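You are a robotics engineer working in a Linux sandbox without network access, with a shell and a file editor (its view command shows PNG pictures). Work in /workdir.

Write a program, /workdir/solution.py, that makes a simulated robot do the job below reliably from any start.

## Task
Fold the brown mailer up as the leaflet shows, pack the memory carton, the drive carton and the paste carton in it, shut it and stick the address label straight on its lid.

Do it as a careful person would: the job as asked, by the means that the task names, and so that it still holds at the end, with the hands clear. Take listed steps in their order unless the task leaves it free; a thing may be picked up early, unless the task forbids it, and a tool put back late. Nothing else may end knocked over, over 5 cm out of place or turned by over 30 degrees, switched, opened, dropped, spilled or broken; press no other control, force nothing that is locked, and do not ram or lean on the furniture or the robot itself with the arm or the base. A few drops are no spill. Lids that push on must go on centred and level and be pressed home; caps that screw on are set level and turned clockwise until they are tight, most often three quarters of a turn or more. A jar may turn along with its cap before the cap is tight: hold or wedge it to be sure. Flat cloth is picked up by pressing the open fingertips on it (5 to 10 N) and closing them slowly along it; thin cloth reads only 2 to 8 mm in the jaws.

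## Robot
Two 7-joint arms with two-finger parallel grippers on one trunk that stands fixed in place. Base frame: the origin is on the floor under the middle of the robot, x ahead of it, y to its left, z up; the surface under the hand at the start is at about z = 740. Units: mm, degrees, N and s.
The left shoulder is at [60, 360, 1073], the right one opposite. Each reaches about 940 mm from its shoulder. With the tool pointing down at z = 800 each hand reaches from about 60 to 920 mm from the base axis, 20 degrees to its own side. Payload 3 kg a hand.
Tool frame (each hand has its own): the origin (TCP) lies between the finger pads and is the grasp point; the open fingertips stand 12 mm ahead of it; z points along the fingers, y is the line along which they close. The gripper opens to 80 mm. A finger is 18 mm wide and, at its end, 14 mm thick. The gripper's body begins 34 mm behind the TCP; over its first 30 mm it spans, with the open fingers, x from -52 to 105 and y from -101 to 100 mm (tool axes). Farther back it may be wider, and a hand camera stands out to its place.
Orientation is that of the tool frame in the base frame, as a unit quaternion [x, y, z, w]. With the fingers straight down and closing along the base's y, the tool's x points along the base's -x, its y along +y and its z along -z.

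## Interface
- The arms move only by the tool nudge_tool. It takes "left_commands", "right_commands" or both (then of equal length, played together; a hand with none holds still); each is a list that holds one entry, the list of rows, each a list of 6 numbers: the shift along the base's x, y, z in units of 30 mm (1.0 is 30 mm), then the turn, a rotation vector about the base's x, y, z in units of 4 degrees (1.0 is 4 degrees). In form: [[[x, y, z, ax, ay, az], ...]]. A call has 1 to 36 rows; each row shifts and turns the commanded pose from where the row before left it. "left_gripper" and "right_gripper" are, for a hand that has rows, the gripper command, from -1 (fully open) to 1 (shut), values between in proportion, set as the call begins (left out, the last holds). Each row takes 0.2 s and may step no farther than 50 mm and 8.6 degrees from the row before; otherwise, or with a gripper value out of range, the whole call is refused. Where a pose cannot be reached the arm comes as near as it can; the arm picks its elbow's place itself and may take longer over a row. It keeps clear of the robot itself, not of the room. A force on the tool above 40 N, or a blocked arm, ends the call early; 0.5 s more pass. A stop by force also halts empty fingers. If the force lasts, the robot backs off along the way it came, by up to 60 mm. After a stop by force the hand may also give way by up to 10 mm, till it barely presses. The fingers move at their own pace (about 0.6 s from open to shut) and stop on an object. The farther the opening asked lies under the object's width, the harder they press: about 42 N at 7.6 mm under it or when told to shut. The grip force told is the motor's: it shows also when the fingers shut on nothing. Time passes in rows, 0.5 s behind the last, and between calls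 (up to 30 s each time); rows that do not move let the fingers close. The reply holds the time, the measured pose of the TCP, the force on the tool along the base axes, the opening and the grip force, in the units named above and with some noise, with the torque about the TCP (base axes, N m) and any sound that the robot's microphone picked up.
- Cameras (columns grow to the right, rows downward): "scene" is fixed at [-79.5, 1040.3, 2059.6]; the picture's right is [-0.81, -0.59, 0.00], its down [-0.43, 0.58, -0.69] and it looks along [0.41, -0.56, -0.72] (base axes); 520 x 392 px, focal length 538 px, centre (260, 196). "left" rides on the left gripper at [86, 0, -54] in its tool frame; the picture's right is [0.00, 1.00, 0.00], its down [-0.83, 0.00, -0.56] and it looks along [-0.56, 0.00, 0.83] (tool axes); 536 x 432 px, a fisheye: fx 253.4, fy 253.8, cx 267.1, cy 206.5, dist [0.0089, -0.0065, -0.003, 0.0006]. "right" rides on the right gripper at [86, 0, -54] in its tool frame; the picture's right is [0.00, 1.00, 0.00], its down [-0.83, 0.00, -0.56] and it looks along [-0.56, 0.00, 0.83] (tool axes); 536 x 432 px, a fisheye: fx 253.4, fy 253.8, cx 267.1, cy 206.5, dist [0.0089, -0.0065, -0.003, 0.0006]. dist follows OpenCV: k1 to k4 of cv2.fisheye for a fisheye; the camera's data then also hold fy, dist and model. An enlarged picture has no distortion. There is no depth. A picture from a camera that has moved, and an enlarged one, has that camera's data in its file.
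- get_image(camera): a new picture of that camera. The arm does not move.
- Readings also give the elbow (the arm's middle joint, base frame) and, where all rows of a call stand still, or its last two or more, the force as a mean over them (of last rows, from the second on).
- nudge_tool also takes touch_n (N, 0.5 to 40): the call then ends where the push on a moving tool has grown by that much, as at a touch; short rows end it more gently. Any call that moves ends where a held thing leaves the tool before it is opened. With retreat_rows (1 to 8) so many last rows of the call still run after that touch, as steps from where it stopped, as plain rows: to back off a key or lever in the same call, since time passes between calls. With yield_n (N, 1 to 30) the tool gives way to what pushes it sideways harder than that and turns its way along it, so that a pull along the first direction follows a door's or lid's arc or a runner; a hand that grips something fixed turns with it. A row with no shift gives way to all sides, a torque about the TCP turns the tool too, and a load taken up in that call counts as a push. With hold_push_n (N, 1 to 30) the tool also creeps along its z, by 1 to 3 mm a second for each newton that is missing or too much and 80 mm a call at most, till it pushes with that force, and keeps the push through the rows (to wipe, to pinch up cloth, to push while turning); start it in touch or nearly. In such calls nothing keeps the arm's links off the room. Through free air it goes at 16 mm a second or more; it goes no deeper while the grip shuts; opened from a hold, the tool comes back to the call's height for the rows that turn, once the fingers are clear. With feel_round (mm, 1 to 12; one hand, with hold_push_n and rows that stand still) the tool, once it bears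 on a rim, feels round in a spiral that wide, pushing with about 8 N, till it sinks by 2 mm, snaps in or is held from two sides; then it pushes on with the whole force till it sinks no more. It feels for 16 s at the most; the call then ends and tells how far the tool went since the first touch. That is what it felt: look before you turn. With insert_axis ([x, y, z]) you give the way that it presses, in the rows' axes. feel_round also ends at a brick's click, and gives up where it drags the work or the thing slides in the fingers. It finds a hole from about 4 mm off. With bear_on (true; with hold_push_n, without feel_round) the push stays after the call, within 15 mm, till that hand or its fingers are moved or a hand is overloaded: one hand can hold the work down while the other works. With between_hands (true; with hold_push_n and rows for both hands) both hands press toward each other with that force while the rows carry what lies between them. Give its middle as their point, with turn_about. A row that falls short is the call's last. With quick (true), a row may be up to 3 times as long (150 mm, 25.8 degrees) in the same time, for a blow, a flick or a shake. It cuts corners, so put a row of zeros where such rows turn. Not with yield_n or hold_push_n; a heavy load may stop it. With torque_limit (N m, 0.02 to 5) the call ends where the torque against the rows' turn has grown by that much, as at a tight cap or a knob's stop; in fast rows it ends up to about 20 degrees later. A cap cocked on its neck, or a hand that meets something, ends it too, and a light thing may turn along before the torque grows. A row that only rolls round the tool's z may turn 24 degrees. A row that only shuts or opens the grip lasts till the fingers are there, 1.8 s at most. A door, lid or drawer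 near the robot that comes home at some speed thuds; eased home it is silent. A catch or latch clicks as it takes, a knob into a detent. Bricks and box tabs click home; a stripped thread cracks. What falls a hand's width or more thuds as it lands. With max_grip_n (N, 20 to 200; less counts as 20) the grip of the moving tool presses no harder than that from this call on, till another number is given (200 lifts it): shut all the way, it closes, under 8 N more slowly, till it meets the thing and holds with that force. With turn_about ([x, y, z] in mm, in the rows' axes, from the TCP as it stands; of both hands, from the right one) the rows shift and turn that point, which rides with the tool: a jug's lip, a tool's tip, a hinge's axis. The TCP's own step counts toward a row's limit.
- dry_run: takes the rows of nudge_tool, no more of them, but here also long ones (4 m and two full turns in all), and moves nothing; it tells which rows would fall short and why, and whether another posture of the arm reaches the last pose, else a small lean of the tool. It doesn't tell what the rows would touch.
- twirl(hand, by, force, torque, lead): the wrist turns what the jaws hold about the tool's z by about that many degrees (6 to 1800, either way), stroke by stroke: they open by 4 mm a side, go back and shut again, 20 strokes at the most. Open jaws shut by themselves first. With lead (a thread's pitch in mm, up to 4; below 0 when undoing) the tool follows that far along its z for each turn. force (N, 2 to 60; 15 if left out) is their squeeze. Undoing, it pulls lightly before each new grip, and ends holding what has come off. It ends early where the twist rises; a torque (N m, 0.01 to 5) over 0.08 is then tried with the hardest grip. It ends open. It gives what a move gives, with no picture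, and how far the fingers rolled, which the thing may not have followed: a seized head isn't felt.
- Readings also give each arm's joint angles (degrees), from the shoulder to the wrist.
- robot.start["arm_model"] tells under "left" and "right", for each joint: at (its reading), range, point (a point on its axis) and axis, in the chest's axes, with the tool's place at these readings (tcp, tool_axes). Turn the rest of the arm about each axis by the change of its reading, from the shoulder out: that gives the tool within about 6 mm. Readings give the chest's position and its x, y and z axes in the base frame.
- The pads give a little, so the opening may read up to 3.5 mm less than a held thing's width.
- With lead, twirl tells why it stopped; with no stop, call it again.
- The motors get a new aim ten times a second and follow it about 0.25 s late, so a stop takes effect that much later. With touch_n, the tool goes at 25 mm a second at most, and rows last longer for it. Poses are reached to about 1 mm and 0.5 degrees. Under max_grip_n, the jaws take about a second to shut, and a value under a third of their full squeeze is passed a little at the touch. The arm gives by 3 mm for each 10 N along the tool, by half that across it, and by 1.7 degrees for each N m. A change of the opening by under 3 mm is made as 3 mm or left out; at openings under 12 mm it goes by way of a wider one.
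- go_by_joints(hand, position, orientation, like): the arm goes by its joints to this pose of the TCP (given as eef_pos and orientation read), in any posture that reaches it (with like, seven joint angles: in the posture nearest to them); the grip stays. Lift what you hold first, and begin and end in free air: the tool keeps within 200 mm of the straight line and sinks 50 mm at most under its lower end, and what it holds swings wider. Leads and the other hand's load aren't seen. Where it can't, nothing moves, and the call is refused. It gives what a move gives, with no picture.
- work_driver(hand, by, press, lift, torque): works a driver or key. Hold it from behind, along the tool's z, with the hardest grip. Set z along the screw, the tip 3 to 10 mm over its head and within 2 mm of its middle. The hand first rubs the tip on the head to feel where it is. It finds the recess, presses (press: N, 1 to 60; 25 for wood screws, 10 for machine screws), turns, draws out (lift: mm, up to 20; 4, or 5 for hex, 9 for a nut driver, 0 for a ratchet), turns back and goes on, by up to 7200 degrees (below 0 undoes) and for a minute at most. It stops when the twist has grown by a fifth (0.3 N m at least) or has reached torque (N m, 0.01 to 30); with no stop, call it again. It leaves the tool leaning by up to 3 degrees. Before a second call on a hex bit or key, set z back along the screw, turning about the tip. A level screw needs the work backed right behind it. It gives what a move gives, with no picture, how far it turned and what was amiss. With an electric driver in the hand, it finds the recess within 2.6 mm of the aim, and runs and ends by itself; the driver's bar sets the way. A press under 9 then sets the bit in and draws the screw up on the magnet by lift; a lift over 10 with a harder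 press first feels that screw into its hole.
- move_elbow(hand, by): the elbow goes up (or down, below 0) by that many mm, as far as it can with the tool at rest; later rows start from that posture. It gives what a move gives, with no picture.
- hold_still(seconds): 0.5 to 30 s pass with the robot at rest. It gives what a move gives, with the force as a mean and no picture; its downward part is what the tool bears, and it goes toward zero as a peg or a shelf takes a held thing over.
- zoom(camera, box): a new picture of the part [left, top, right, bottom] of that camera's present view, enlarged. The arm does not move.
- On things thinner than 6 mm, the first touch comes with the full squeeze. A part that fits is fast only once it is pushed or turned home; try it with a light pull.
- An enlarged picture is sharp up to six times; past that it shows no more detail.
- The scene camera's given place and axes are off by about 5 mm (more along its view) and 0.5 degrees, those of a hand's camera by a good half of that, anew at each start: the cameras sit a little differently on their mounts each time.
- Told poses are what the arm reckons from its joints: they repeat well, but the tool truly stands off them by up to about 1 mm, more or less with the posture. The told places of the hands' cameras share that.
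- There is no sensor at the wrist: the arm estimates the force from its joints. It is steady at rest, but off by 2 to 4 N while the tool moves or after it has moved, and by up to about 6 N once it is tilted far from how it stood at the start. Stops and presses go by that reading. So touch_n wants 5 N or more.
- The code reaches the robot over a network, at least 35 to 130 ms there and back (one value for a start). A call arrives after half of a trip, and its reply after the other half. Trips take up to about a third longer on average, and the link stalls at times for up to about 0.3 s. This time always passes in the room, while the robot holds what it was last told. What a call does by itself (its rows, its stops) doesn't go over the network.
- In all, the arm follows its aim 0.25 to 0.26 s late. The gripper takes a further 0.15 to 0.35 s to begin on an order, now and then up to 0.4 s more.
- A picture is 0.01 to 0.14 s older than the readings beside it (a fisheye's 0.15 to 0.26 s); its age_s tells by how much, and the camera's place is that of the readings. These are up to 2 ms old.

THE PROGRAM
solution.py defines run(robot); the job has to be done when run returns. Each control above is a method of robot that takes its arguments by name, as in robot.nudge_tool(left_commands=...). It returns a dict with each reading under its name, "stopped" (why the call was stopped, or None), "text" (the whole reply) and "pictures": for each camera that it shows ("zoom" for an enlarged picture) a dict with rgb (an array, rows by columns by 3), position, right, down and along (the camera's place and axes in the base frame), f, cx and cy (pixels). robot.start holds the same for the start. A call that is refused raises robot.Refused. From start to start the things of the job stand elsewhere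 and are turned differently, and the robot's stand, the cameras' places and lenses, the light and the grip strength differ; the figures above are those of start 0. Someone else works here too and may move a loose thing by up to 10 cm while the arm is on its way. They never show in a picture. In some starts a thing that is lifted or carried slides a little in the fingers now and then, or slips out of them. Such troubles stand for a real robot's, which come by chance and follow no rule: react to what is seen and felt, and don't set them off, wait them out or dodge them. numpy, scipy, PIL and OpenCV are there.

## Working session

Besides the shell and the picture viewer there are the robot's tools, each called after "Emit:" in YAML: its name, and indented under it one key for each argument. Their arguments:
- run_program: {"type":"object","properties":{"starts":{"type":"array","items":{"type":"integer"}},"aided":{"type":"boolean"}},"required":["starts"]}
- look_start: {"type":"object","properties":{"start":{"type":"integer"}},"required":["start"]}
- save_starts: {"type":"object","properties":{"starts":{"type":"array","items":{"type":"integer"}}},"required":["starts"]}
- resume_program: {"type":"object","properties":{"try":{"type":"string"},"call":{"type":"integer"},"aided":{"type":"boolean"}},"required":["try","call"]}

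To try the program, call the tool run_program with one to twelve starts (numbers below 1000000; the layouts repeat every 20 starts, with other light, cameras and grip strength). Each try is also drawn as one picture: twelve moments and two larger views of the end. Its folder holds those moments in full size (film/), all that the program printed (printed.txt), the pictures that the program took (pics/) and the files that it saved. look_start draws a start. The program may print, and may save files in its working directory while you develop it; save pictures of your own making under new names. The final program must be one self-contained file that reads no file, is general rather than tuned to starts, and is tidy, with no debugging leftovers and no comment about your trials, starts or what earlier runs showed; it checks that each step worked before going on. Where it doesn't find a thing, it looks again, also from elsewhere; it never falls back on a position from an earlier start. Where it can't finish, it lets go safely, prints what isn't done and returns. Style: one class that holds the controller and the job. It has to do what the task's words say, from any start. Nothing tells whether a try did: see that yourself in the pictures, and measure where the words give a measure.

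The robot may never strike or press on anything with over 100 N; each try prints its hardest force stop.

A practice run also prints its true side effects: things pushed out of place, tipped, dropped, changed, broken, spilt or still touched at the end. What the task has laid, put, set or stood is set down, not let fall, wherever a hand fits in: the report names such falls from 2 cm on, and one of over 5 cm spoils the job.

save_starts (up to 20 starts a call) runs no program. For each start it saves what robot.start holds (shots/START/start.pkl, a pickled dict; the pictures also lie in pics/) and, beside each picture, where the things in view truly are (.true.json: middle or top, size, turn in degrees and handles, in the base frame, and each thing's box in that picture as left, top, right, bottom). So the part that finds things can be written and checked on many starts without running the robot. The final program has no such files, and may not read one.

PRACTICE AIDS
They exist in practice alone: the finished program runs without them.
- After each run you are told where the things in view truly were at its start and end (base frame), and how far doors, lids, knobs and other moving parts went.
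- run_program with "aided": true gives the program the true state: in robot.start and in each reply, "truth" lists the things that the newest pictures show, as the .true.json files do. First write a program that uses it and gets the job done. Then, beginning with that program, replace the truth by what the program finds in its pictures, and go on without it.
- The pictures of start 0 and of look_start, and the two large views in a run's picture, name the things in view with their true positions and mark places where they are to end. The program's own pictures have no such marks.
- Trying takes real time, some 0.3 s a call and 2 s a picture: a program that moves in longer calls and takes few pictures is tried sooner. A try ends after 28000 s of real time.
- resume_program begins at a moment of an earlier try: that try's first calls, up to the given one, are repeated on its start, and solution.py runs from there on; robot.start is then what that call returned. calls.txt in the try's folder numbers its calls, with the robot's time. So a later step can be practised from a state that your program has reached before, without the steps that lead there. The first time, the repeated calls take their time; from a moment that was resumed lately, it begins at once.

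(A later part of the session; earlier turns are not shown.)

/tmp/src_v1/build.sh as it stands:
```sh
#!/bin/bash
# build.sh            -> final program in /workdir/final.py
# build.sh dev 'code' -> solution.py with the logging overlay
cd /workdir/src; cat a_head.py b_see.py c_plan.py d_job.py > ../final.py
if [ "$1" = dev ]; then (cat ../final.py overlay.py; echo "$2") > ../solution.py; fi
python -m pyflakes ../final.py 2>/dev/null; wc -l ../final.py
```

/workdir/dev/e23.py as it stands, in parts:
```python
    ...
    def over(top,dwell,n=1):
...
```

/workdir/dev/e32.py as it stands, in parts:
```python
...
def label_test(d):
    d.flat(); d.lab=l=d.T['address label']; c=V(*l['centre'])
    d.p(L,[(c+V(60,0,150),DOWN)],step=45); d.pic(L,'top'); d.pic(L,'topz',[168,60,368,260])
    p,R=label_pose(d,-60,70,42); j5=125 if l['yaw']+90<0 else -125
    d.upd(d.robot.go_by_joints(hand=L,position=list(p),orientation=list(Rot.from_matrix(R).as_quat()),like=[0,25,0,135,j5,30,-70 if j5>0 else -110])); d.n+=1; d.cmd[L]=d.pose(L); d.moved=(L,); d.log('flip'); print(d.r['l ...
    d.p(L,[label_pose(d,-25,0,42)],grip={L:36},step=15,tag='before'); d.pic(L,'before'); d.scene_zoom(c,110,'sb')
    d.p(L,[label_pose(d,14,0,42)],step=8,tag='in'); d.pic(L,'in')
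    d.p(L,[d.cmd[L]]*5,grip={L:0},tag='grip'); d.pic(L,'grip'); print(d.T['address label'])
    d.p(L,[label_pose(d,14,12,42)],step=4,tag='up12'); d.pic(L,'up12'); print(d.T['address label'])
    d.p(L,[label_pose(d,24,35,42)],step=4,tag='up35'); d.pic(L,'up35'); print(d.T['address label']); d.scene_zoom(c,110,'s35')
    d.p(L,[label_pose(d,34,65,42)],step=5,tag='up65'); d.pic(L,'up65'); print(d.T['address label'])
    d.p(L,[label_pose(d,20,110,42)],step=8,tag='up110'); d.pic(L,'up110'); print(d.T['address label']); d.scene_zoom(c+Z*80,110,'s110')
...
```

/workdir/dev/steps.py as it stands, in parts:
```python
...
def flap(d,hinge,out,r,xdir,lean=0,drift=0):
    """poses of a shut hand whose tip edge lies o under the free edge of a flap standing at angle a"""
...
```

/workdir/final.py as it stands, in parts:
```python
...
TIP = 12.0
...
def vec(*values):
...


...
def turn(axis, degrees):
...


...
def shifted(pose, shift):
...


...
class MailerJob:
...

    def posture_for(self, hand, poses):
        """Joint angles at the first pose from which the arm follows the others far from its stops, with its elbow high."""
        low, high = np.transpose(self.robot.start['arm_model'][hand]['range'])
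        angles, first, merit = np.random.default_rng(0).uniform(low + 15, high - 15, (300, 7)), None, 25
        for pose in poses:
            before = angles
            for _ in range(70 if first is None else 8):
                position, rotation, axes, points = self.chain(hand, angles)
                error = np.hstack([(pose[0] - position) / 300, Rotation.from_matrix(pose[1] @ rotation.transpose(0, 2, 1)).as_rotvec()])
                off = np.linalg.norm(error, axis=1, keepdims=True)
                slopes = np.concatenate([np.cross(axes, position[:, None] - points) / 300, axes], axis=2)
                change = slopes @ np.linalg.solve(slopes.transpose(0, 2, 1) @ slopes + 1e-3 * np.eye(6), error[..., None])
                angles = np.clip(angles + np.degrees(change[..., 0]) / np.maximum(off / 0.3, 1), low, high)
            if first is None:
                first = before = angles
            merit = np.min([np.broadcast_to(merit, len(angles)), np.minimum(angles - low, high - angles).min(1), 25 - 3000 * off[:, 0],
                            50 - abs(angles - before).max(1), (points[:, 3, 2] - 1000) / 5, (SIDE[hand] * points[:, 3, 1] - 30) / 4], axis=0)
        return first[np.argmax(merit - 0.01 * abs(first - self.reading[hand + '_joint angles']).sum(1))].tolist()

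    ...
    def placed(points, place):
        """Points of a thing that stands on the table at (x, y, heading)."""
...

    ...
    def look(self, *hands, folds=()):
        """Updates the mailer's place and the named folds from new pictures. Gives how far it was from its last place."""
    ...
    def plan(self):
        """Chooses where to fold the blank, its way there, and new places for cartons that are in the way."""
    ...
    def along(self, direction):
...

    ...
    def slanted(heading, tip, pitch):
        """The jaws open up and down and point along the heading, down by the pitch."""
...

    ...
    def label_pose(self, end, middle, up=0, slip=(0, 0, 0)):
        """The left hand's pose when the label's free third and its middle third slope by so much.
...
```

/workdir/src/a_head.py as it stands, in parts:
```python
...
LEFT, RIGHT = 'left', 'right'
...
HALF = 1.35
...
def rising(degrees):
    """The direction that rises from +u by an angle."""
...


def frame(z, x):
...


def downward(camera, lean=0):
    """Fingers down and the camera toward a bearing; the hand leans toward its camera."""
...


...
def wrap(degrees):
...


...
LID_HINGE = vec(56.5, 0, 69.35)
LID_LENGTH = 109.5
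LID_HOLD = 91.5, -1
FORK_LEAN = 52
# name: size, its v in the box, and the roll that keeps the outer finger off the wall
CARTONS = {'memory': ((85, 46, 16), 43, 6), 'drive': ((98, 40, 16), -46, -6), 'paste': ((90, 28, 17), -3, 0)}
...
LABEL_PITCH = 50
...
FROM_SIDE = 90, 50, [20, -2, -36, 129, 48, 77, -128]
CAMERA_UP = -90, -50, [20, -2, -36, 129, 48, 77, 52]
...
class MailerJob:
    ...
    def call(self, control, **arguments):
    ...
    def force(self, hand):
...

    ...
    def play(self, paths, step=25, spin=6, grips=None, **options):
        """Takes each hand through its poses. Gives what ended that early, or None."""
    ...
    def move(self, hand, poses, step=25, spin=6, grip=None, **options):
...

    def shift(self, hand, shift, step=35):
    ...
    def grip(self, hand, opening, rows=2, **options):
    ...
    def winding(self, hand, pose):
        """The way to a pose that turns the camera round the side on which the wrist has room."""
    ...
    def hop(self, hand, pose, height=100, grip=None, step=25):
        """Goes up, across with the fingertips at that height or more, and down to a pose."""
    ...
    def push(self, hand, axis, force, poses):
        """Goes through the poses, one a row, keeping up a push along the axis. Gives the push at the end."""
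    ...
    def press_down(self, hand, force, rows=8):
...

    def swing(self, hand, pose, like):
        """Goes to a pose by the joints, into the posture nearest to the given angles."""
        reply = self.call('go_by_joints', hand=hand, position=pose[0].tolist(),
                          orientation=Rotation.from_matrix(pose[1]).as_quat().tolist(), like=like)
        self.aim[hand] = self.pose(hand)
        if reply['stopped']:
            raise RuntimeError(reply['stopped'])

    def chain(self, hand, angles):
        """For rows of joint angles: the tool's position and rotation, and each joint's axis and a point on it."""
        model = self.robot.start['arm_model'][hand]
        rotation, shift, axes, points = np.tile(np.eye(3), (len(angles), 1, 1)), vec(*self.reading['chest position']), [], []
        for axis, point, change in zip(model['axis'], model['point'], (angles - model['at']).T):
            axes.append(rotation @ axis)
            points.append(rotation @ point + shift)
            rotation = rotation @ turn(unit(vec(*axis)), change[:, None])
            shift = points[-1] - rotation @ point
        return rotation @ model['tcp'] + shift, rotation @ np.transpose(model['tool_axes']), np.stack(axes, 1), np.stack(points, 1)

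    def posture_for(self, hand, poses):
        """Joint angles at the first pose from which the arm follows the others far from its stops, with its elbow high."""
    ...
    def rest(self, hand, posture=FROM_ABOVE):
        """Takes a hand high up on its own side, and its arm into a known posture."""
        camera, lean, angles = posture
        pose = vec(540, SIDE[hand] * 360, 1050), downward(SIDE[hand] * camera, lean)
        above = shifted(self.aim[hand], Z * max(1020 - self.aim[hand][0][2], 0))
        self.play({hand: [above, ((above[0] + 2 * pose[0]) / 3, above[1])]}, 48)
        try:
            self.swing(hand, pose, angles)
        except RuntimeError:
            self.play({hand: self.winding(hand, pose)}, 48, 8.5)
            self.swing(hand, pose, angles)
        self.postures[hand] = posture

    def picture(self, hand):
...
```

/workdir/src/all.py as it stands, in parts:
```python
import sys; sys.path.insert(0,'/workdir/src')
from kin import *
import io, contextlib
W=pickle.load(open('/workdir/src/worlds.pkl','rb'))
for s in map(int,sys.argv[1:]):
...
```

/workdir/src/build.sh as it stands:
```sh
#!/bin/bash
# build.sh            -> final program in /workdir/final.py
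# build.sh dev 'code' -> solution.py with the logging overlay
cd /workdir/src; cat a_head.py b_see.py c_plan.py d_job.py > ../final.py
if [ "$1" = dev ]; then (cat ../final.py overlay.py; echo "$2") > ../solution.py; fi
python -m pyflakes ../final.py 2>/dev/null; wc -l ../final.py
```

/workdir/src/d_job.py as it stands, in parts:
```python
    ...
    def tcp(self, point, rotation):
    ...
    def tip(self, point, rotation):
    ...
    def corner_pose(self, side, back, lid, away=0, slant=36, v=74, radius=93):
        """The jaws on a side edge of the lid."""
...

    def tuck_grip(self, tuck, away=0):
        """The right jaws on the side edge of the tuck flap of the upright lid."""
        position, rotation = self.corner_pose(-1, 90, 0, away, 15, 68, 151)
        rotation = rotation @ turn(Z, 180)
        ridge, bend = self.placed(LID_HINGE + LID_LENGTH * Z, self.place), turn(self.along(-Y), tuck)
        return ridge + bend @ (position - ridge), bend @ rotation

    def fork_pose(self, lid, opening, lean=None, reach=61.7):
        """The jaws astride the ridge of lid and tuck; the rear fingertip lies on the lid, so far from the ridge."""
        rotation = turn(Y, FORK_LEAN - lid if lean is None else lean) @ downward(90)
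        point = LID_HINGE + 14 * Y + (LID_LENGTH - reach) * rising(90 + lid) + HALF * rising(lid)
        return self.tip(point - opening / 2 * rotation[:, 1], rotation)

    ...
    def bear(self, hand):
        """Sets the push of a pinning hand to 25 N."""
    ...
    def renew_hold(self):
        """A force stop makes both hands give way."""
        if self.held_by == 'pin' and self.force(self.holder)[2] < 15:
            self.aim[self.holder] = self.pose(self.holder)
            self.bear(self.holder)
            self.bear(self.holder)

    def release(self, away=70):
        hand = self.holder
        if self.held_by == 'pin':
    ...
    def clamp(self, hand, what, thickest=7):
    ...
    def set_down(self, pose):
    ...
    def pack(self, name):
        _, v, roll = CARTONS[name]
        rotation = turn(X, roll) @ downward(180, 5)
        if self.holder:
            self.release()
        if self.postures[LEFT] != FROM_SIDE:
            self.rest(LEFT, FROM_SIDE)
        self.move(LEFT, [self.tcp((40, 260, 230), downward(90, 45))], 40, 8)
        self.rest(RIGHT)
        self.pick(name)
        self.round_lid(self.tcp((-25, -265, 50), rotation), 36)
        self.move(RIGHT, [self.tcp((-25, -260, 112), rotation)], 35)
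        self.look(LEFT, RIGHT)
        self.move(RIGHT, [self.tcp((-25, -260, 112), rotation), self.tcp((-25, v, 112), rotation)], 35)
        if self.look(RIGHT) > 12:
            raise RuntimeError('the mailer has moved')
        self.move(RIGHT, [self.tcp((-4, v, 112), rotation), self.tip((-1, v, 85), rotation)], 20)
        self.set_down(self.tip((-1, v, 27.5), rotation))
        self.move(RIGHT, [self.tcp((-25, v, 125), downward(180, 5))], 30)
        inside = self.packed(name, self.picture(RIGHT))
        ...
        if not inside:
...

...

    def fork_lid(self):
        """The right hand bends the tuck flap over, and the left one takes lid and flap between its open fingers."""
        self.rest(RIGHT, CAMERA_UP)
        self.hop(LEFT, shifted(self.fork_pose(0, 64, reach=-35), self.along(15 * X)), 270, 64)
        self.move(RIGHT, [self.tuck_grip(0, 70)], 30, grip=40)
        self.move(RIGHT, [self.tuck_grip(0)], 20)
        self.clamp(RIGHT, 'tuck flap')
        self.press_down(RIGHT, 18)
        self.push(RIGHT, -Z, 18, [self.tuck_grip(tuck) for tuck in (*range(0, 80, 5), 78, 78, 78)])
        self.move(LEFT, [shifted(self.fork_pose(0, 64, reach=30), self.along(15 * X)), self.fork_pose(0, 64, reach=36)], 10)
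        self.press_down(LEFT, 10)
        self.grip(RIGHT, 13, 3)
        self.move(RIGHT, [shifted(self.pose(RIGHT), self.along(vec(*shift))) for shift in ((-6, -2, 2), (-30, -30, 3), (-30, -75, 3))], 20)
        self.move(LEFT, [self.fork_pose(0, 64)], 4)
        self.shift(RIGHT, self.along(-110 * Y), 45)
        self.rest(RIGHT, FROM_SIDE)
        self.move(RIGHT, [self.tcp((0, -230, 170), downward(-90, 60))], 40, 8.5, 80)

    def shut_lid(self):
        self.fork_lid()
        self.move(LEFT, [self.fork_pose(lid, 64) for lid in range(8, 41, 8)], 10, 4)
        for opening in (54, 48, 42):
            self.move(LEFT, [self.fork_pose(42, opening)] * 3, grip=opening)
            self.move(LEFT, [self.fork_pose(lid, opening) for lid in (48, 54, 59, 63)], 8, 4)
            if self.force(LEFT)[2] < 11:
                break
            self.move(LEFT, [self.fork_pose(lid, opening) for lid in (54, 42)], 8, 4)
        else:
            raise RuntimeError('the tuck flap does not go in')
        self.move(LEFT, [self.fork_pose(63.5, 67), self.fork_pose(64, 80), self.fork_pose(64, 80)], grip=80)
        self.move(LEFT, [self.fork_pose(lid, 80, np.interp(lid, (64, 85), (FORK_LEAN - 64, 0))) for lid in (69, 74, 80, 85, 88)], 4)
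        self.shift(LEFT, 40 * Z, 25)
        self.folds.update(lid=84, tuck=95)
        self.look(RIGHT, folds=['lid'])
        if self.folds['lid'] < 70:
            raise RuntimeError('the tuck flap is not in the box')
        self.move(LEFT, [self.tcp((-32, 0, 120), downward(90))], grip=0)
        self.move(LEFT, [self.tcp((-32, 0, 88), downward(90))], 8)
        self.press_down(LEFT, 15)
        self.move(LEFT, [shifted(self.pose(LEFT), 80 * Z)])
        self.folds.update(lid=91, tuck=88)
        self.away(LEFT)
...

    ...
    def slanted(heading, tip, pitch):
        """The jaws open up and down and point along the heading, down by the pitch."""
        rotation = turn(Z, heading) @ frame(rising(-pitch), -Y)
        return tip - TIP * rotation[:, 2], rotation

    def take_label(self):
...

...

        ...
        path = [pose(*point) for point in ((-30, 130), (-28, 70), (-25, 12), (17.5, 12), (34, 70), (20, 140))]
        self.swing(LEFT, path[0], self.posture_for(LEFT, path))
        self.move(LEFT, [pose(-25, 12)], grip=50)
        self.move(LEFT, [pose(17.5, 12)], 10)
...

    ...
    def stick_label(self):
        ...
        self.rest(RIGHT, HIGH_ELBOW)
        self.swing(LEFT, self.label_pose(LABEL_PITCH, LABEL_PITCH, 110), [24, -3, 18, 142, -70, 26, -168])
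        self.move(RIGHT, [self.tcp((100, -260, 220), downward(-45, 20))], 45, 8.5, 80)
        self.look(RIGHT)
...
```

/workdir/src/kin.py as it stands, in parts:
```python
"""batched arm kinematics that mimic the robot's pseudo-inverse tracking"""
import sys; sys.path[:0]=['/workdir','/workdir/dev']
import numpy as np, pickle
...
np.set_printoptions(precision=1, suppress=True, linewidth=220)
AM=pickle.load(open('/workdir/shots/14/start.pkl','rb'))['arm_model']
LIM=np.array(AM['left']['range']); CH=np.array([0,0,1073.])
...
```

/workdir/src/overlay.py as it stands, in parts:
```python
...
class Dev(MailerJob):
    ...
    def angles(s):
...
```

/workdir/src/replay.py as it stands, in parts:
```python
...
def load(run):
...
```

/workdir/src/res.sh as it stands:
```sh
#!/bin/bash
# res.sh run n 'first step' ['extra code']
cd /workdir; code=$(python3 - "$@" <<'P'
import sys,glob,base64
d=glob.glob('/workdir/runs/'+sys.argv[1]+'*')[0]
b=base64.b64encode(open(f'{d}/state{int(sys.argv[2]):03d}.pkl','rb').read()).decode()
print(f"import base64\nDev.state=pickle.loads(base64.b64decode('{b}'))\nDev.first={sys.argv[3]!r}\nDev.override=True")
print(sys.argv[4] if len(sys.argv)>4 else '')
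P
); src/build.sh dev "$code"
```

```bash
cd /workdir; cat src/c_plan.py; cat > /tmp/lab.py <<'P'
import sys; sys.path[:0]=['/workdir/src','/workdir']
from kin import *
import final as F, inspect, textwrap
from final import vec,turn,Z,Y,frame,rising,TIP
W=pickle.load(open('/workdir/src/worlds.pkl','rb'))
src=textwrap.dedent(inspect.getsource(F.MailerJob.posture_for)).replace("return first[np.argmax(","k=[np.argmax(").replace(".sum(1))].tolist()",".sum(1))][0]; return first[k],merit[k],angles[k]")
exec(src,F.__dict__); pf=F.__dict__['posture_for']
class Rb: start=pickle.load(open('/workdir/shots/14/start.pkl','rb'))
for s in range(20):
    j=F.MailerJob(Rb); j.__dict__.update(W[s]); j.reading['left_joint angles']=np.array([-5,18,8,118,-3,44,-11.])
    route,parks,box=j.plan(); j.place=box
    t=f'{s} label {j.label} box {box}'
    for cam in (0,180):
        fl=lambda p:(p[0],p[1]@turn(Z,cam))
        pose=lambda fw,up:j.slanted(j.label[2],j.placed(vec(fw-42.5,0,75+up),j.label),40)
        path=[pose(*p) for p in ((-30,130),(-28,70),(-25,12),(17.5,12),(34,70),(20,140))]
        a,b=path[-1],j.label_pose(50,50,90); tw=Rot.from_matrix(b[1]@a[1].T).as_rotvec()
        path+=[(a[0]+(b[0]-a[0])*k,Rot.from_rotvec(tw*k).as_matrix()@a[1]) for k in np.linspace(0,1,8)[1:]]+[j.label_pose(55,53,25),j.label_pose(0,0)]
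        path+=[F.shifted(path[-1],j.along(vec(-51,0,17)))]
        q,m,qe=pf(j,'left',[fl(p) for p in path]); t+=f'\n    {cam} m{m:.0f} {q.round().astype(int)} {qe.round().astype(int)}'
    print(t.replace('\n    ',' | '),flush=True)
P
python3 /tmp/lab.py | sed 's/  */ /g'
```

```text
    # ---- Room to work ----

    @staticmethod
    def zone(polygons):
        """Distance to a set of polygons in the mailer's frame, below zero inside, on a raster of 2 mm."""
        free = np.ones((600, 600), np.uint8)
        for polygon in polygons:
            cv2.fillPoly(free, [np.round(np.array(polygon) / 2 + 300).astype(np.int32)], 0)
        return 2 * (ndimage.distance_transform_edt(free) - ndimage.distance_transform_edt(1 - free))

    @staticmethod
    def gaps(zone, points, places):
        """Distances from base-frame points to a zone, with the mailer at each of the places."""
        offsets = (points[:, 0] - places[..., :1]) + 1j * (points[:, 1] - places[..., 1:2])
        local = offsets * np.exp(-1j * np.radians(places[..., 2:]))
        return zone[tuple(np.clip(part / 2 + 300.5, 0, 599).astype(int) for part in (local.imag, local.real))]

    def route(self, goals, bulge):
        """Places that the blank passes on its way to each goal."""
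        shares = np.linspace(0, 1, 13)[1:, None]
        change = goals[..., None, :] - self.place
        change[..., 2] = wrap(change[..., 2])
        return self.place + shares * change + np.sin(np.pi * shares) * vec(*bulge, 0)

    def plan(self):
        """Chooses where to fold the blank, its way there, and new places for cartons that are in the way."""
        blank, hands, fingers, lid = (self.zone(polygons) for polygons in (BLANK, BLANK + HANDS, BLANK + FINGERS, BESIDE_BOX))
        goals = np.stack(np.meshgrid(np.arange(400, 601, 10.0), np.arange(-160, 261, 10.0), np.arange(-20, 31, 5.0)), -1).reshape(-1, 3)
        feeder = self.feeder_rim()
        costs = (((goals - WORK_PLACE) / (40, 110, 15)) ** 2).sum(1)
        costs += 12 * lack(10, abs(goals[:, 2] - 0.06 * goals[:, 1])) ** 2
        for side, hand in HAND.items():
            for u, v, wanted, weight in WRISTS:
                wrists = goals[:, :2] + polar(goals[:, 2], u, side * v).T
                costs += weight * lack(np.linalg.norm(wrists - SHOULDER[hand], axis=1), wanted) ** 2
        costs += lack(self.gaps(hands, feeder, goals).min(1), 18) ** 2 + lack(self.gaps(hands, self.back, goals).min(1), 5) ** 2
        for corner in oblong(-40, 30, -240, 240) + oblong(-90, 30, -100, 100):
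            spots = goals[:, :2] + polar(goals[:, 2], *corner).T
            costs += lack(spots[:, 0] - self.near_edge, 0) ** 2 + lack(spots[:, 1] - self.right_edge, 15) ** 2
        goals, costs = goals[np.argsort(costs)[:1500]], np.sort(costs)[:1500]
        in_way = {name: (self.gaps(fingers, self.carton_rim(name, place), goals).min(1) < 7)
                  | (self.gaps(lid, place[None], goals)[:, 0] < 0)
                  | (np.linalg.norm(place[:2] - SHOULDER[RIGHT]) > REACH + 15) for name, place in self.cartons.items()}
        options = []
        for bulge in [(0, 0)] + [polar(angle, size) for size in (35, 70, 110) for angle in range(0, 360, 45)]:
            routes = self.route(goals, bulge)
            total = costs + np.hypot(*bulge) / 40 + lack(routes[..., 0].min(1) - self.near_edge, 35) ** 2
            for points, wanted in ((feeder, 8), (self.back, 0)):
                wanted = min(wanted, self.gaps(blank, points, self.place).min())
                total += lack(self.gaps(blank, points, routes).min((1, 2)), wanted) ** 2
            moved = {name: in_way[name] | (self.gaps(blank, self.carton_rim(name, place), routes).min((1, 2)) < 5)
                     for name, place in self.cartons.items()}
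            total += 1.5 * sum(moved.values())
            options += [(total[k], routes[k], [name for name in moved if moved[name][k]]) for k in np.argsort(total)[:300]]
        options.sort(key=lambda option: option[0])
        for cost, route, names in options[:1] + options[1:40:3] + options[40:3000:25]:
            places = dict(self.cartons)
            for name in names:
                places[name] = self.parking(name, places, route, blank, fingers, lid)
                if places[name] is None:
                    break
            else:
                return route, {name: places[name] for name in names}, cost
        raise RuntimeError('there is no room to fold the mailer')

    def parking(self, name, places, route, blank, fingers, lid):
        """The nearest place where a carton is out of the way and easy to pick up again, or None."""
        spots = GRID[::2, ::2].reshape(-1, 3)
        reach = np.linalg.norm(spots[:, :2] - SHOULDER[RIGHT], axis=1)
        keep = (reach > 272) & (reach < REACH - 10) & (self.gaps(lid, spots, route[-1]) > 8) & (self.gaps(fingers, spots, route[-1]) > 20)
        keep &= ((spots - vec(*route[-1, :2], TABLE)) @ turn(Z, route[-1, 2]))[:, 1] < -120
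        keep &= spots[:, 0] < np.interp(spots[:, 1], self.back[:, 1], ndimage.minimum_filter1d(self.back[:, 0], 21)) - 70
        spots, best = spots[keep & (spots[:, 0] > self.near_edge) & (spots[:, 1] > self.right_edge)], (np.inf, None)
        for heading in range(0, 180, 30):
            rims, rooms = (spots[:, None] + self.carton_rim(name, (0, 0, heading), room) * (1, 1, 0) for room in (0, 22))

            def gap(zone, where, points=rims):
                return self.gaps(zone, points.reshape(-1, 3), where).reshape(len(where), *points.shape[:2]).min((0, 2))

            free = (rims[..., 0].min(1) > self.near_edge + 5) & (rims[..., 1].min(1) > self.right_edge + 5)
            free &= (gap(fingers, route[-1:]) > 12) & (gap(blank, np.vstack([self.place, route])) > 12)
            for other, place in places.items():
                if other != name:
                    length, width, _ = CARTONS[other][0]
                    local = abs((rooms - vec(*place[:2], TABLE)) @ turn(Z, place[2]))
                    free &= np.maximum(local[..., 0] - length / 2, local[..., 1] - width / 2).min(1) > 14
            costs = np.linalg.norm(spots[:, :2] - places[name][:2], axis=1) + abs(wrap(2 * (heading - places[name][2]))) / 6
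            if free.any() and costs[free].min() < best[0]:
                best = costs[free].min(), vec(*spots[free][costs[free].argmin(), :2], heading)
        return best[1]

    def box_place(self):
        """Where the packed box suits both arms and leaves them room."""
        goals = np.stack(np.meshgrid(np.arange(420, 561, 10.0), np.arange(-120, 201, 10.0), (0, 5, 10)), -1).reshape(-1, 3)
        zone = self.zone(SHUTTING)
        costs = (((goals - BOX_PLACE) / (20, 50, 6)) ** 2).sum(1)
        costs += lack(self.gaps(zone, self.feeder_rim(), goals).min(1), 15) ** 2 + lack(self.gaps(zone, self.back, goals).min(1), 0) ** 2 / 4
        costs += lack(goals[:, 0] - self.near_edge, 60) ** 2 + lack(goals[:, 1] - self.right_edge, 130) ** 2
        return goals[costs.argmin()]Traceback (most recent call last):
  File "/tmp/lab.py", line 17, in <module>
    a,b=path[-1],j.label_pose(50,50,90); tw=Rot.from_matrix(b[1]@a[1].T).as_rotvec()
                 ~~~~~~~~~~~~^^^^^^^^^^
  File "/workdir/final.py", line 1401, in label_pose
    position, rotation = self.slanted(self.place[2], self.placed(vec(u, LABEL_V, z), self.place), LABEL_PITCH)
                                      ~~~~~~~~~~^^^
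IndexError: invalid index to scalar variable.
```

```bash
cd /workdir; sed -i 's/route,parks,box=j.plan(); j.place=box/box=j.place=j.box_place()/' /tmp/lab.py; python3 /tmp/lab.py | sed 's/  */ /g; s/label //'
```

```text
0 [608.6 363.6 -12.4] box [500. 10. 5.] | 0 m8 [100 64 -95 158 131 60 -5] [134 65 -66 138 74 16 111] | 180 m12 [-111 76 85 154 -128 36 -36] [ -26 72 82 140 -119 91 32]
1 [648.1 337.7 -15.5] box [500. 10. 5.] | 0 m11 [ -97 53 82 143 -132 19 -196] [ -19 47 73 138 -107 70 -140] | 180 m15 [-101 71 84 146 -127 32 -33] [ -25 65 80 139 -116 86 34]
2 [668. 285.2 -30.6] box [500. 10. 5.] | 0 m7 [ 89 67 -91 146 128 75 -11] [137 72 -68 137 80 23 108] | 180 m22 [ -84 48 72 133 -123 3 -30] [ -19 47 73 138 -107 70 40]
3 [485.6 378.9 -27.1] box [490. 10. 5.] | 0 m0 [-30 -29 17 172 102 38 -39] [-73 -47 132 113 164 -22 2] | 180 m11 [-131 43 86 158 -137 -8 -31] [ -20 48 75 139 -107 72 40]
4 [686.6 332.9 -7.3] box [500. 10. 5.] | 0 m13 [ -91 61 84 141 -131 34 -193] [ -22 54 76 138 -110 76 -142] | 180 m14 [ -93 72 85 142 -131 41 -21] [ -25 65 80 139 -116 86 35]
5 [500.7 359.4 14.8] box [480. 10. 0.] | 0 m8 [ -16 -26 20 165 -141 11 -111] [ -1 21 53 141 -100 45 -135] | 180 m9 [ -22 -26 26 164 -145 9 75] [ -10 27 62 141 -102 50 44]
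6 [718. 268. -29.] box [500. 10. 5.] | 0 m11 [ -65 40 61 119 -141 -4 -179] [ -9 31 61 137 -100 55 -137] | 180 m24 [ -73 48 67 125 -120 4 -29] [ -17 42 70 138 -105 65 41]
7 [767.3 372.2 -17.3] box [500. 10. 5.] | 0 m17 [ -64 40 54 113 -132 -3 -183] [ -10 32 62 137 -100 56 -137] | 180 m25 [ -74 49 63 118 -117 5 -28] [ -13 36 66 137 -102 60 42]
8 [512.4 259. 2.1] box [500. -70. 5.] | 0 m11 [ -7 -21 23 161 -142 12 -110] [ 15 32 45 125 -90 53 -140] | 180 m11 [ -14 -22 31 160 -146 10 76] [ 6 38 55 125 -95 60 40]
9 [578. 374. 35.] box [500. 10. 5.] | 0 m20 [ -4 -9 12 154 -98 31 -137] [ 20 18 31 137 -92 40 -135] | 180 m20 [ -7 -10 15 154 -98 30 43] [ 18 19 34 137 -92 41 45]
10 [618. 322. 34.] box [500. 0. 5.] | 0 m25 [ 5 -2 10 146 -93 35 -140] [ 26 18 26 135 -90 39 -136] | 180 m25 [ 8 -2 7 146 -93 35 40] [ 29 18 23 135 -89 38 44]
11 [686.9 340.8 -29.4] box [500. 10. 5.] | 0 m9 [ 79 59 -90 141 123 73 -17] [135 67 -66 138 75 18 110] | 180 m23 [ -79 42 63 125 -125 -8 -26] [ -19 46 73 138 -107 70 40]
12 [652. 345. -5.] box [500. 10. 5.] | 0 m10 [ -99 67 87 148 -132 40 -195] [ -24 60 79 139 -113 81 -144] | 180 m11 [ -99 73 87 149 -132 45 -20] [ -25 67 81 139 -117 88 34]
13 [672.6 256.9 -30.9] box [500. 10. 5.] | 0 m12 [ -76 42 70 129 -138 0 -187] [ -13 35 66 137 -102 59 -138] | 180 m23 [ -83 56 75 135 -120 11 -36] [ -21 51 75 138 -109 74 39]
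14 [600.9 313.4 18.1] box [500. -20. 5.] | 0 m25 [ -45 -11 53 149 -119 16 -126] [ -4 34 60 133 -98 58 -138] | 180 m25 [ -42 -10 51 149 -119 16 53] [ -3 34 59 133 -98 57 42]
15 [633. 307. 21.] box [500. 0. 5.] | 0 m25 [ -3 -2 13 145 -110 25 -137] [ 23 19 29 135 -90 40 -136] | 180 m25 [ 5 -2 5 145 -110 25 43] [ 31 18 21 135 -89 38 44]
16 [669. 344. 37.] box [500. 10. 5.] | 0 m25 [ -1 5 13 137 -91 36 -143] [ 21 18 30 137 -92 40 -135] | 180 m25 [ -4 5 16 137 -91 36 37] [ 18 19 33 137 -92 41 45]
17 [677.9 229.1 -36.7] box [500. -10. 5.] | 0 m14 [ -68 41 65 124 -138 -5 -188] [ -9 37 64 134 -101 61 -138] | 180 m25 [ -74 47 68 130 -118 0 -35] [ -15 47 72 135 -106 70 40]
18 [628. 456.3 -19.6] box [470. 10. 0.] | 0 m12 [ 74 53 -95 149 119 72 -23] [136 57 -62 143 75 8 105] | 180 m22 [-102 42 69 134 -128 -7 -28] [ -21 42 75 143 -108 65 41]
19 [757.9 285.6 17.8] box [500. 10. 5.] | 0 m25 [ 0 16 9 123 -105 22 -148] [ 25 18 26 137 -91 39 -135] | 180 m25 [ 1 16 7 123 -105 22 32] [ 27 17 24 137 -91 38 45]
```

```bash
cd /workdir; python3 - <<'P'
s=open('src/d_job.py').read()
s=s.replace("rotation = turn(Z, heading) @ frame(rising(-pitch), -Y)","rotation = turn(Z, heading) @ frame(rising(-pitch), Y)")
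s=s.replace('''        self.swing(LEFT, path[0], self.posture_for(LEFT, path))
''','''        (start, rotation), end = path[-1], self.label_pose(LABEL_PITCH, LABEL_PITCH, 110)
        onward = [(start + share * (end[0] - start), turn(Z, share * wrap(self.place[2] - self.label[2])) @ rotation)
                  for share in (0.2, 0.4, 0.6, 0.8)]
        self.swing(LEFT, path[0], self.posture_for(LEFT, [*path, *onward, end, self.label_pose(0, 0)]))
''')
s=s.replace("        self.swing(LEFT, self.label_pose(LABEL_PITCH, LABEL_PITCH, 110), [24, -3, 18, 142, -70, 26, -168])\n","        self.move(LEFT, [self.label_pose(LABEL_PITCH, LABEL_PITCH, 110)], 30)\n")
a=s.index("    def tuck_grip("); b=s.index("    def fork_pose(")
s=s[:a]+'''    def tuck_grip(self, tuck, away=0, lid=0):
        """The right jaws on the side edge of the tuck flap."""
        position, rotation = self.corner_pose(-1, 90, 0, away, 15, 68, 151)
        offset, bend = position - self.placed(LID_HINGE + LID_LENGTH * Z, self.place), turn(self.along(-Y), lid + tuck)
        return self.placed(LID_HINGE + LID_LENGTH * rising(90 + lid), self.place) + bend @ offset, bend @ rotation @ turn(Z, 180)

'''+s[b:]
s=s.replace('''    def fork_pose(self, lid, opening, lean=None, reach=61.7):''','''    def fork_pose(self, lid, opening, reach=62, gap=0):''')
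s=s.replace('''        rotation = turn(Y, FORK_LEAN - lid if lean is None else lean) @ downward(90)
        point = LID_HINGE + 14 * Y + (LID_LENGTH - reach) * rising(90 + lid) + HALF * rising(lid)''','''        rotation = turn(Y, np.interp(lid, (0, 63, 70, 80), (52, -11, -9, 0))) @ downward(90)
        point = LID_HINGE + 14 * Y + (LID_LENGTH - reach) * rising(90 + lid) + (HALF + gap) * rising(lid)''')
a=s.index("    def fork_lid("); b=s.index("        self.move(LEFT, [self.tcp((-32, 0, 120)")
s=s[:a]+'''    def fork_lid(self):
        """The left hand takes lid and tuck flap between its open fingers, once the right one has bent the flap over."""
        lid, tuck = self.folds['lid'], self.folds['tuck']
        helped = lid < 20 and tuck < 65
        if helped:
            self.rest(RIGHT, CAMERA_UP)
        self.hop(LEFT, self.fork_pose(lid, 64, -35 if helped else 10, 15), 270, 64)
        if helped:
            self.move(RIGHT, [self.tuck_grip(tuck, 70, lid)], 30, grip=40)
            self.move(RIGHT, [self.tuck_grip(tuck, 0, lid)], 20)
            self.clamp(RIGHT, 'tuck flap')
            self.move(RIGHT, [self.tuck_grip(tuck)], 8)
            self.press_down(RIGHT, 18)
            self.push(RIGHT, -Z, 18, [self.tuck_grip(angle) for angle in (*range(round(tuck), 78, 5), 78, 78, 78)])
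            self.move(LEFT, [self.fork_pose(0, 64, 30, 15), self.fork_pose(0, 64, 36)], 10)
            self.press_down(LEFT, 10)
            self.grip(RIGHT, 13, 3)
            self.move(RIGHT, [shifted(self.pose(RIGHT), self.along(vec(*shift))) for shift in ((-6, -2, 2), (-30, -30, 3), (-30, -75, 3))], 20)
            self.move(LEFT, [self.fork_pose(0, 64)], 4)
            self.shift(RIGHT, self.along(-110 * Y), 45)
            return 0
        self.move(LEFT, [self.fork_pose(lid, 64, 30, 4), self.fork_pose(lid, 64, 62, -3)], 5)
        return lid

    def tuck_in(self):
        """Swings the forked lid down, with the tuck flap drawn in far enough to pass the front wall."""
        lid = self.fork_lid()
        self.rest(RIGHT, FROM_SIDE)
        self.move(RIGHT, [self.tcp((0, -230, 170), downward(-90, 60))], 40, 8.5, 80)
        self.move(LEFT, [self.fork_pose(angle, 64) for angle in np.linspace(lid, max(lid, 40), 6)], 10, 4)
        lid = max(lid, 42)
        self.move(LEFT, [self.fork_pose(lid, 54)] * 3, grip=54)
        self.move(LEFT, [self.fork_pose(angle, 54) for angle in np.linspace(lid, 64, 5)], 8, 4)
        self.move(LEFT, [self.fork_pose(angle, 60) for angle in (65, 67, 69, 71)], grip=60)
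        self.move(LEFT, [self.fork_pose(72, 70), self.fork_pose(73, 80), self.fork_pose(74, 80)], grip=80)
        self.move(LEFT, [self.fork_pose(angle, 80) for angle in (80, 85, 88)], 4)
        self.shift(LEFT, 40 * Z, 25)
        self.folds.update(lid=80, tuck=98)
        self.look(RIGHT, folds=['lid'])
        if self.folds['lid'] < 67:
            self.folds['tuck'] = 75
            raise RuntimeError('the tuck flap is not in the box')

    def shut_lid(self):
        if self.folds['lid'] < 67:
            self.tuck_in()
'''+s[b:]
s=s.replace("        self.move(LEFT, [self.tcp((-32, 0, 120), downward(90))], grip=0)\n","        self.hop(LEFT, self.tcp((-32, 0, 130), downward(90)), 110, 0)\n")
s=s.replace('''        if self.held_by == 'pin' and self.force(self.holder)[2] < 15:
            self.aim[self.holder] = self.pose(self.holder)
            self.bear(self.holder)
            self.bear(self.holder)
''','''        if self.held_by == 'pin' and self.force(self.holder)[2] < 15:
            self.aim[self.holder] = self.pose(self.holder)
            self.bear(self.holder)
            self.bear(self.holder)
        if self.held_by == 'lid' and self.force(self.holder)[2] < 7:
            self.press_down(self.holder, 16)
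''')
open('src/d_job.py','w').write(s)
s=open('src/a_head.py').read()
s=s.replace("FORK_LEAN = 52\n","")
a=s.index("    def swing("); b=s.index("    def chain(")
s=s[:a]+'''    def swing(self, hand, pose, like):
        """Goes to a pose by the joints, into the posture nearest to the given angles."""
        order = dict(hand=hand, position=pose[0].tolist(), orientation=Rotation.from_matrix(pose[1]).as_quat().tolist(), like=like)
        try:
            reply = self.call('go_by_joints', **order)
        except RuntimeError:
            self.play({hand: self.winding(hand, pose)}, 48, 8.5)
            reply = self.call('go_by_joints', **order)
        self.aim[hand] = self.pose(hand)
        if reply['stopped']:
            raise RuntimeError(reply['stopped'])

'''+s[b:]
s=s.replace('''        try:
            self.swing(hand, pose, angles)
        except RuntimeError:
            self.play({hand: self.winding(hand, pose)}, 48, 8.5)
            self.swing(hand, pose, angles)
''','''        self.swing(hand, pose, angles)
''')
open('src/a_head.py','w').write(s)
P
src/res.sh 076_start141 475 'shut the lid' "
_a=MailerJob.attempt
MailerJob.attempt=lambda s,w,st,*a,**k:_a(s,w,st,*a,**{**k,'tries':1})"
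```

```text
1591 ../final.py
```

Emit:
resume_program:
  try: "076_start141"
  call: 475
  aided: true

```text
start 141: the program ran to its end; ended at 822 s after 45 calls; force stops 0; side effects: none; picture: runs/080_start141/film.png
truly, at the start (base frame, mm): brown mailer middle [388.0, 141.0, 741.0], turned -93.0 degrees; memory carton middle [341.0, -175.0, 748.0], turned 82.0 degrees; brown mailer inside top [392.0, 141.0, 743.0], turned -93.0 degrees; drive carton middle [653.0, -170.0, 748.0], turned 151.0 degrees; paste carton middle [535.0, -92.0, 748.0], turned 70.0 degrees; address label middle [647.0, 338.0, 815.0], turned -105.0 degrees; brown mailer left back ear middle [483.0, 256.0, 741.0], turned to 0.0 degrees (shut 90.0, open 0.0); brown mailer left wall top middle [397.0, 310.0, 741.0], turned to 0.0 degrees (shut 90.0, open 0.0); brown mailer left inner wall middle [399.0, 347.0, 741.0], turned to 0.0 degrees (shut 90.0, open 0.0); brown mailer left outer wall middle [395.0, 273.0, 741.0], turned to -0.0 degrees (shut 90.0, open 0.0); brown mailer left lid wing middle [573.0, 243.0, 741.0], turned to 0.0 degrees (shut 90.0, open 0.0); label feeder middle [686.0, 328.0, 777.0], turned -105.0 degrees; brown mailer back wall middle [478.0, 136.0, 741.0], turned to -0.0 degrees (shut 90.0, open 0.0); brown mailer left front ear middle [305.0, 266.0, 741.0], turned to -0.0 degrees (shut 90.0, open 0.0); brown mailer lid middle [567.0, 131.0, 741.0], turned to -0.0 degrees (shut 90.0, open 0.0); brown mailer right inner wall middle [376.0, -65.0, 741.0], turned to 0.0 degrees (shut 90.0, open 0.0)
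truly, at the end (base frame, mm): address label middle [647.0, 338.0, 815.0], turned -105.0 degrees; label feeder middle [686.0, 328.0, 777.0], turned -105.0 degrees; brown mailer left wall top middle [486.0, 104.0, 810.0], turned to 86.2 degrees (shut 90.0, open 0.0); blue memory module middle [572.0, 555.0, 753.0], turned -90.0 degrees; brown mailer right wall top middle [501.0, -86.0, 810.0], turned to 84.8 degrees (shut 90.0, open 0.0); red wireless card middle [629.0, 562.0, 753.0], turned -90.0 degrees; brown mailer left lid wing middle [485.0, 95.0, 790.0], turned to 89.9 degrees (shut 90.0, open 0.0); brown mailer left outer wall middle [486.0, 107.0, 776.0], turned to 89.6 degrees (shut 90.0, open 0.0); purple usb board middle [686.0, 544.0, 755.0], turned -90.0 degrees; brown mailer right lid wing middle [499.0, -79.0, 790.0], turned to 89.0 degrees (shut 90.0, open 0.0); brown mailer right outer wall middle [501.0, -90.0, 776.0], turned to 89.6 degrees (shut 90.0, open 0.0); card rest middle [632.0, 602.0, 745.0], turned -90.0 degrees; yellow clock cell middle [686.0, 602.0, 753.0], turned -90.0 degrees; blue memory module middle [572.0, 649.0, 753.0], turned -90.0 degrees; brown mailer lid middle [495.0, 9.0, 815.0], turned to 83.6 degrees (shut 90.0, open 0.0); black storage card middle [629.0, 652.0, 753.0], turned -90.0 degrees
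truly, parts that move: brown mailer left back ear turns from 90 (shut) to 0 (open) degrees: 0 at the start, 0 to 0 on the way, 0 at the end; brown mailer left wall top turns from 90 (shut) to 0 (open) degrees: 0 at the start, 0 to 86.7 on the way, 86.2 at the end; brown mailer left inner wall turns from 90 (shut) to 0 (open) degrees: 0 at the start, 0 to 93.1 on the way, 93.1 at the end; brown mailer left outer wall turns from 90 (shut) to 0 (open) degrees: -0 at the start, -0 to 89.6 on the way, 89.6 at the end; brown mailer left lid wing turns from 90 (shut) to 0 (open) degrees: 0 at the start, 0 to 90 on the way, 89.9 at the end; brown mailer back wall turns from 90 (shut) to 0 (open) degrees: -0 at the start, -0 to 91.1 on the way, 90.4 at the end; brown mailer left front ear turns from 90 (shut) to 0 (open) degrees: -0 at the start, -0 to -0 on the way, -0 at the end; brown mailer lid turns from 90 (shut) to 0 (open) degrees: -0 at the start, -0.2 to 84 on the way, 83.6 at the end
520 calls, 1 notes
```

```bash
cd /workdir; src/lg.sh 080 494 600 L,TF,e | grep -v "rest\|swing\|JUMP" | cut -c1-130; grep "HELD\|SLIP" runs/080*/log.txt | sed 's/array//g' | cut -c1-400
```

```text
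494 tuck_in r(0.6,-230.2,169.7) (-1,-0,1) w80 L5 TF109 e-0,-1,-0 
495 tuck_in l(-1.4,14.6,124.9) (1,-1,4) w64 L33 TF117 e5,-1,0 
496 tuck_in l(1.0,14.3,122.7) (-1,-0,7) w53 L34 TF129 e5,0,-0 
497 tuck_in l(-14.1,14.2,99.5) (1,2,9) w54 L58 TF130 e5,0,-0 
498 tuck_in l(-20.2,14.1,95.3) (-1,1,10) w59 L65 TF122 e6,0,-0 
499 tuck_in l(-30.1,14.3,91.9) (0,-1,6) w80 L69 TF104 e8,0,0 
500 tuck_in l(-30.8,14.4,86.4) (-2,1,12) w80 L83 TF96 e9,0,0 
501 tuck_in l(-31.8,15.0,122.5) (1,-1,0) w80 L73 TF102 e9,-1,-0 
503 LOOK ('right',) [0.96, 0.98] moved 9.6 err [-0.4  0.5 -0.7] lid 74/73
504 hop l(-32.2,0.3,128.0) (1,-2,0) w0 L73 TF102 e-0,0,-1 
505 shut_lid l(-31.5,0.4,92.4) (-3,3,18) w0 L84 TF95 e-1,0,-1 
506 push l(-31.4,0.4,92.6) (0,0,14) w0 L84 TF95 e-1,0,-1 
507 shut_lid l(-31.8,0.7,171.6) (1,-0,-0) w0 L84 TF95 e-1,0,-1 
508 hop l(59.4,254.3,178.8) (0,-1,1) w0 L84 e-1,0,-1 
512 LOOK ('left', 'right') [0.94, 0.97] moved 0.9 err [-0.7  0.7 -0.8] lid 84/84
512 ** FAIL shut the lid the lid is not shut
513 let_go l(58.0,255.2,179.0) (0,-1,1) w26 L84 TF95 e-1,1,-1 
514 let_go l(57.0,256.5,259.6) (1,-1,-1) w26 L84 TF95 e-1,1,-1 
515 let_go r(9.7,-232.8,169.8) (-0,0,1) w80 L84 TF95 e-1,1,-1 
516 let_go r(9.6,-301.8,209.6) (0,1,-0) w80 L84 TF95 e-1,1,-1 
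520 END  e-1,1,-1 
```

```bash
cd /workdir; python3 - <<'P'
s=open('src/d_job.py').read()
s=s.replace('''        self.move(RIGHT, [self.tcp((-4, v, 112), rotation), self.tip((-1, v, 85), rotation)], 20)
        self.set_down(self.tip((-1, v, 27.5), rotation))
''','''        self.move(RIGHT, [self.tcp((-4, v, 112), rotation), self.tip((-1, v, 85), rotation), self.tip((-1, v, 55), rotation)], 20)
        self.set_down(self.tip((3.5, v, 27.5), rotation))
''')
open('src/d_job.py','w').write(s)
P
src/res.sh 079_start141 510 'stick the label' "
_a=MailerJob.attempt
MailerJob.attempt=lambda s,w,st,*a,**k:_a(s,w,st,*a,**{**k,'tries':1})"
```

```text
1591 ../final.py
```

Emit:
resume_program:
  try: "079_start141"
  call: 510
  aided: true

```text
start 141: the program ran to its end; ended at 879 s after 46 calls; force stops 0; side effects: none; picture: runs/081_start141/film.png
truly, at the start (base frame, mm): brown mailer middle [388.0, 141.0, 741.0], turned -93.0 degrees; memory carton middle [341.0, -175.0, 748.0], turned 82.0 degrees; brown mailer inside top [392.0, 141.0, 743.0], turned -93.0 degrees; drive carton middle [653.0, -170.0, 748.0], turned 151.0 degrees; paste carton middle [535.0, -92.0, 748.0], turned 70.0 degrees; address label middle [647.0, 338.0, 815.0], turned -105.0 degrees; brown mailer left back ear middle [483.0, 256.0, 741.0], turned to 0.0 degrees (shut 90.0, open 0.0); brown mailer left wall top middle [397.0, 310.0, 741.0], turned to 0.0 degrees (shut 90.0, open 0.0); brown mailer left inner wall middle [399.0, 347.0, 741.0], turned to 0.0 degrees (shut 90.0, open 0.0); brown mailer left outer wall middle [395.0, 273.0, 741.0], turned to -0.0 degrees (shut 90.0, open 0.0); brown mailer left lid wing middle [573.0, 243.0, 741.0], turned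 to 0.0 degrees (shut 90.0, open 0.0); label feeder middle [686.0, 328.0, 777.0], turned -105.0 degrees; brown mailer back wall middle [478.0, 136.0, 741.0], turned to -0.0 degrees (shut 90.0, open 0.0); brown mailer left front ear middle [305.0, 266.0, 741.0], turned to -0.0 degrees (shut 90.0, open 0.0); brown mailer lid middle [567.0, 131.0, 741.0], turned to -0.0 degrees (shut 90.0, open 0.0); brown mailer right inner wall middle [376.0, -65.0, 741.0], turned to 0.0 degrees (shut 90.0, open 0.0)
truly, at the end (base frame, mm): brown mailer middle [497.0, 10.0, 741.0], turned -86.0 degrees; address label middle [497.0, -9.0, 809.0], turned -86.0 degrees; brown mailer lid middle [497.0, 10.0, 807.0], turned to 91.5 degrees (shut 90.0, open 0.0); brown mailer left wall top middle [490.0, 105.0, 810.0], turned to 86.3 degrees (shut 90.0, open 0.0); brown mailer right wall top middle [504.0, -85.0, 810.0], turned to 84.8 degrees (shut 90.0, open 0.0); brown mailer front wall middle [440.0, 5.0, 775.0], turned to 89.4 degrees (shut 90.0, open 0.0); brown mailer left outer wall middle [489.0, 108.0, 776.0], turned to 89.6 degrees (shut 90.0, open 0.0); brown mailer right lid wing middle [505.0, -77.0, 782.0], turned to 89.1 degrees (shut 90.0, open 0.0); brown mailer left lid wing middle [492.0, 97.0, 782.0], turned to 89.9 degrees (shut 90.0, open 0.0); brown mailer left inner wall middle [490.0, 101.0, 776.0], turned to 93.1 degrees (shut 90.0, open 0.0); brown mailer right inner wall middle [504.0, -81.0, 777.0], turned to 94.5 degrees (shut 90.0, open 0.0); brown mailer right outer wall middle [504.0, -88.0, 776.0], turned to 89.6 degrees (shut 90.0, open 0.0); brown mailer back wall middle [553.0, 14.0, 776.0], turned to 90.9 degrees (shut 90.0, open 0.0); label feeder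 middle [686.0, 327.0, 777.0], turned -105.0 degrees; leaflet middle [872.0, 58.0, 873.0], turned -91.0 degrees; blue memory module middle [572.0, 555.0, 753.0], turned -90.0 degrees
truly, parts that move: brown mailer left back ear turns from 90 (shut) to 0 (open) degrees: 0 at the start, 0 to 0 on the way, 0 at the end; brown mailer left wall top turns from 90 (shut) to 0 (open) degrees: 0 at the start, 0 to 86.7 on the way, 86.3 at the end; brown mailer left inner wall turns from 90 (shut) to 0 (open) degrees: 0 at the start, 0 to 93.1 on the way, 93.1 at the end; brown mailer left outer wall turns from 90 (shut) to 0 (open) degrees: -0 at the start, -0 to 89.6 on the way, 89.6 at the end; brown mailer left lid wing turns from 90 (shut) to 0 (open) degrees: 0 at the start, 0 to 90 on the way, 89.9 at the end; brown mailer back wall turns from 90 (shut) to 0 (open) degrees: -0 at the start, -0 to 91.1 on the way, 90.9 at the end; brown mailer left front ear turns from 90 (shut) to 0 (open) degrees: -0 at the start, -0 to -0 on the way, -0 at the end; brown mailer lid turns from 90 (shut) to 0 (open) degrees: -0 at the start, -0.5 to 91.5 on the way, 91.5 at the end
556 calls, 3 notes
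```

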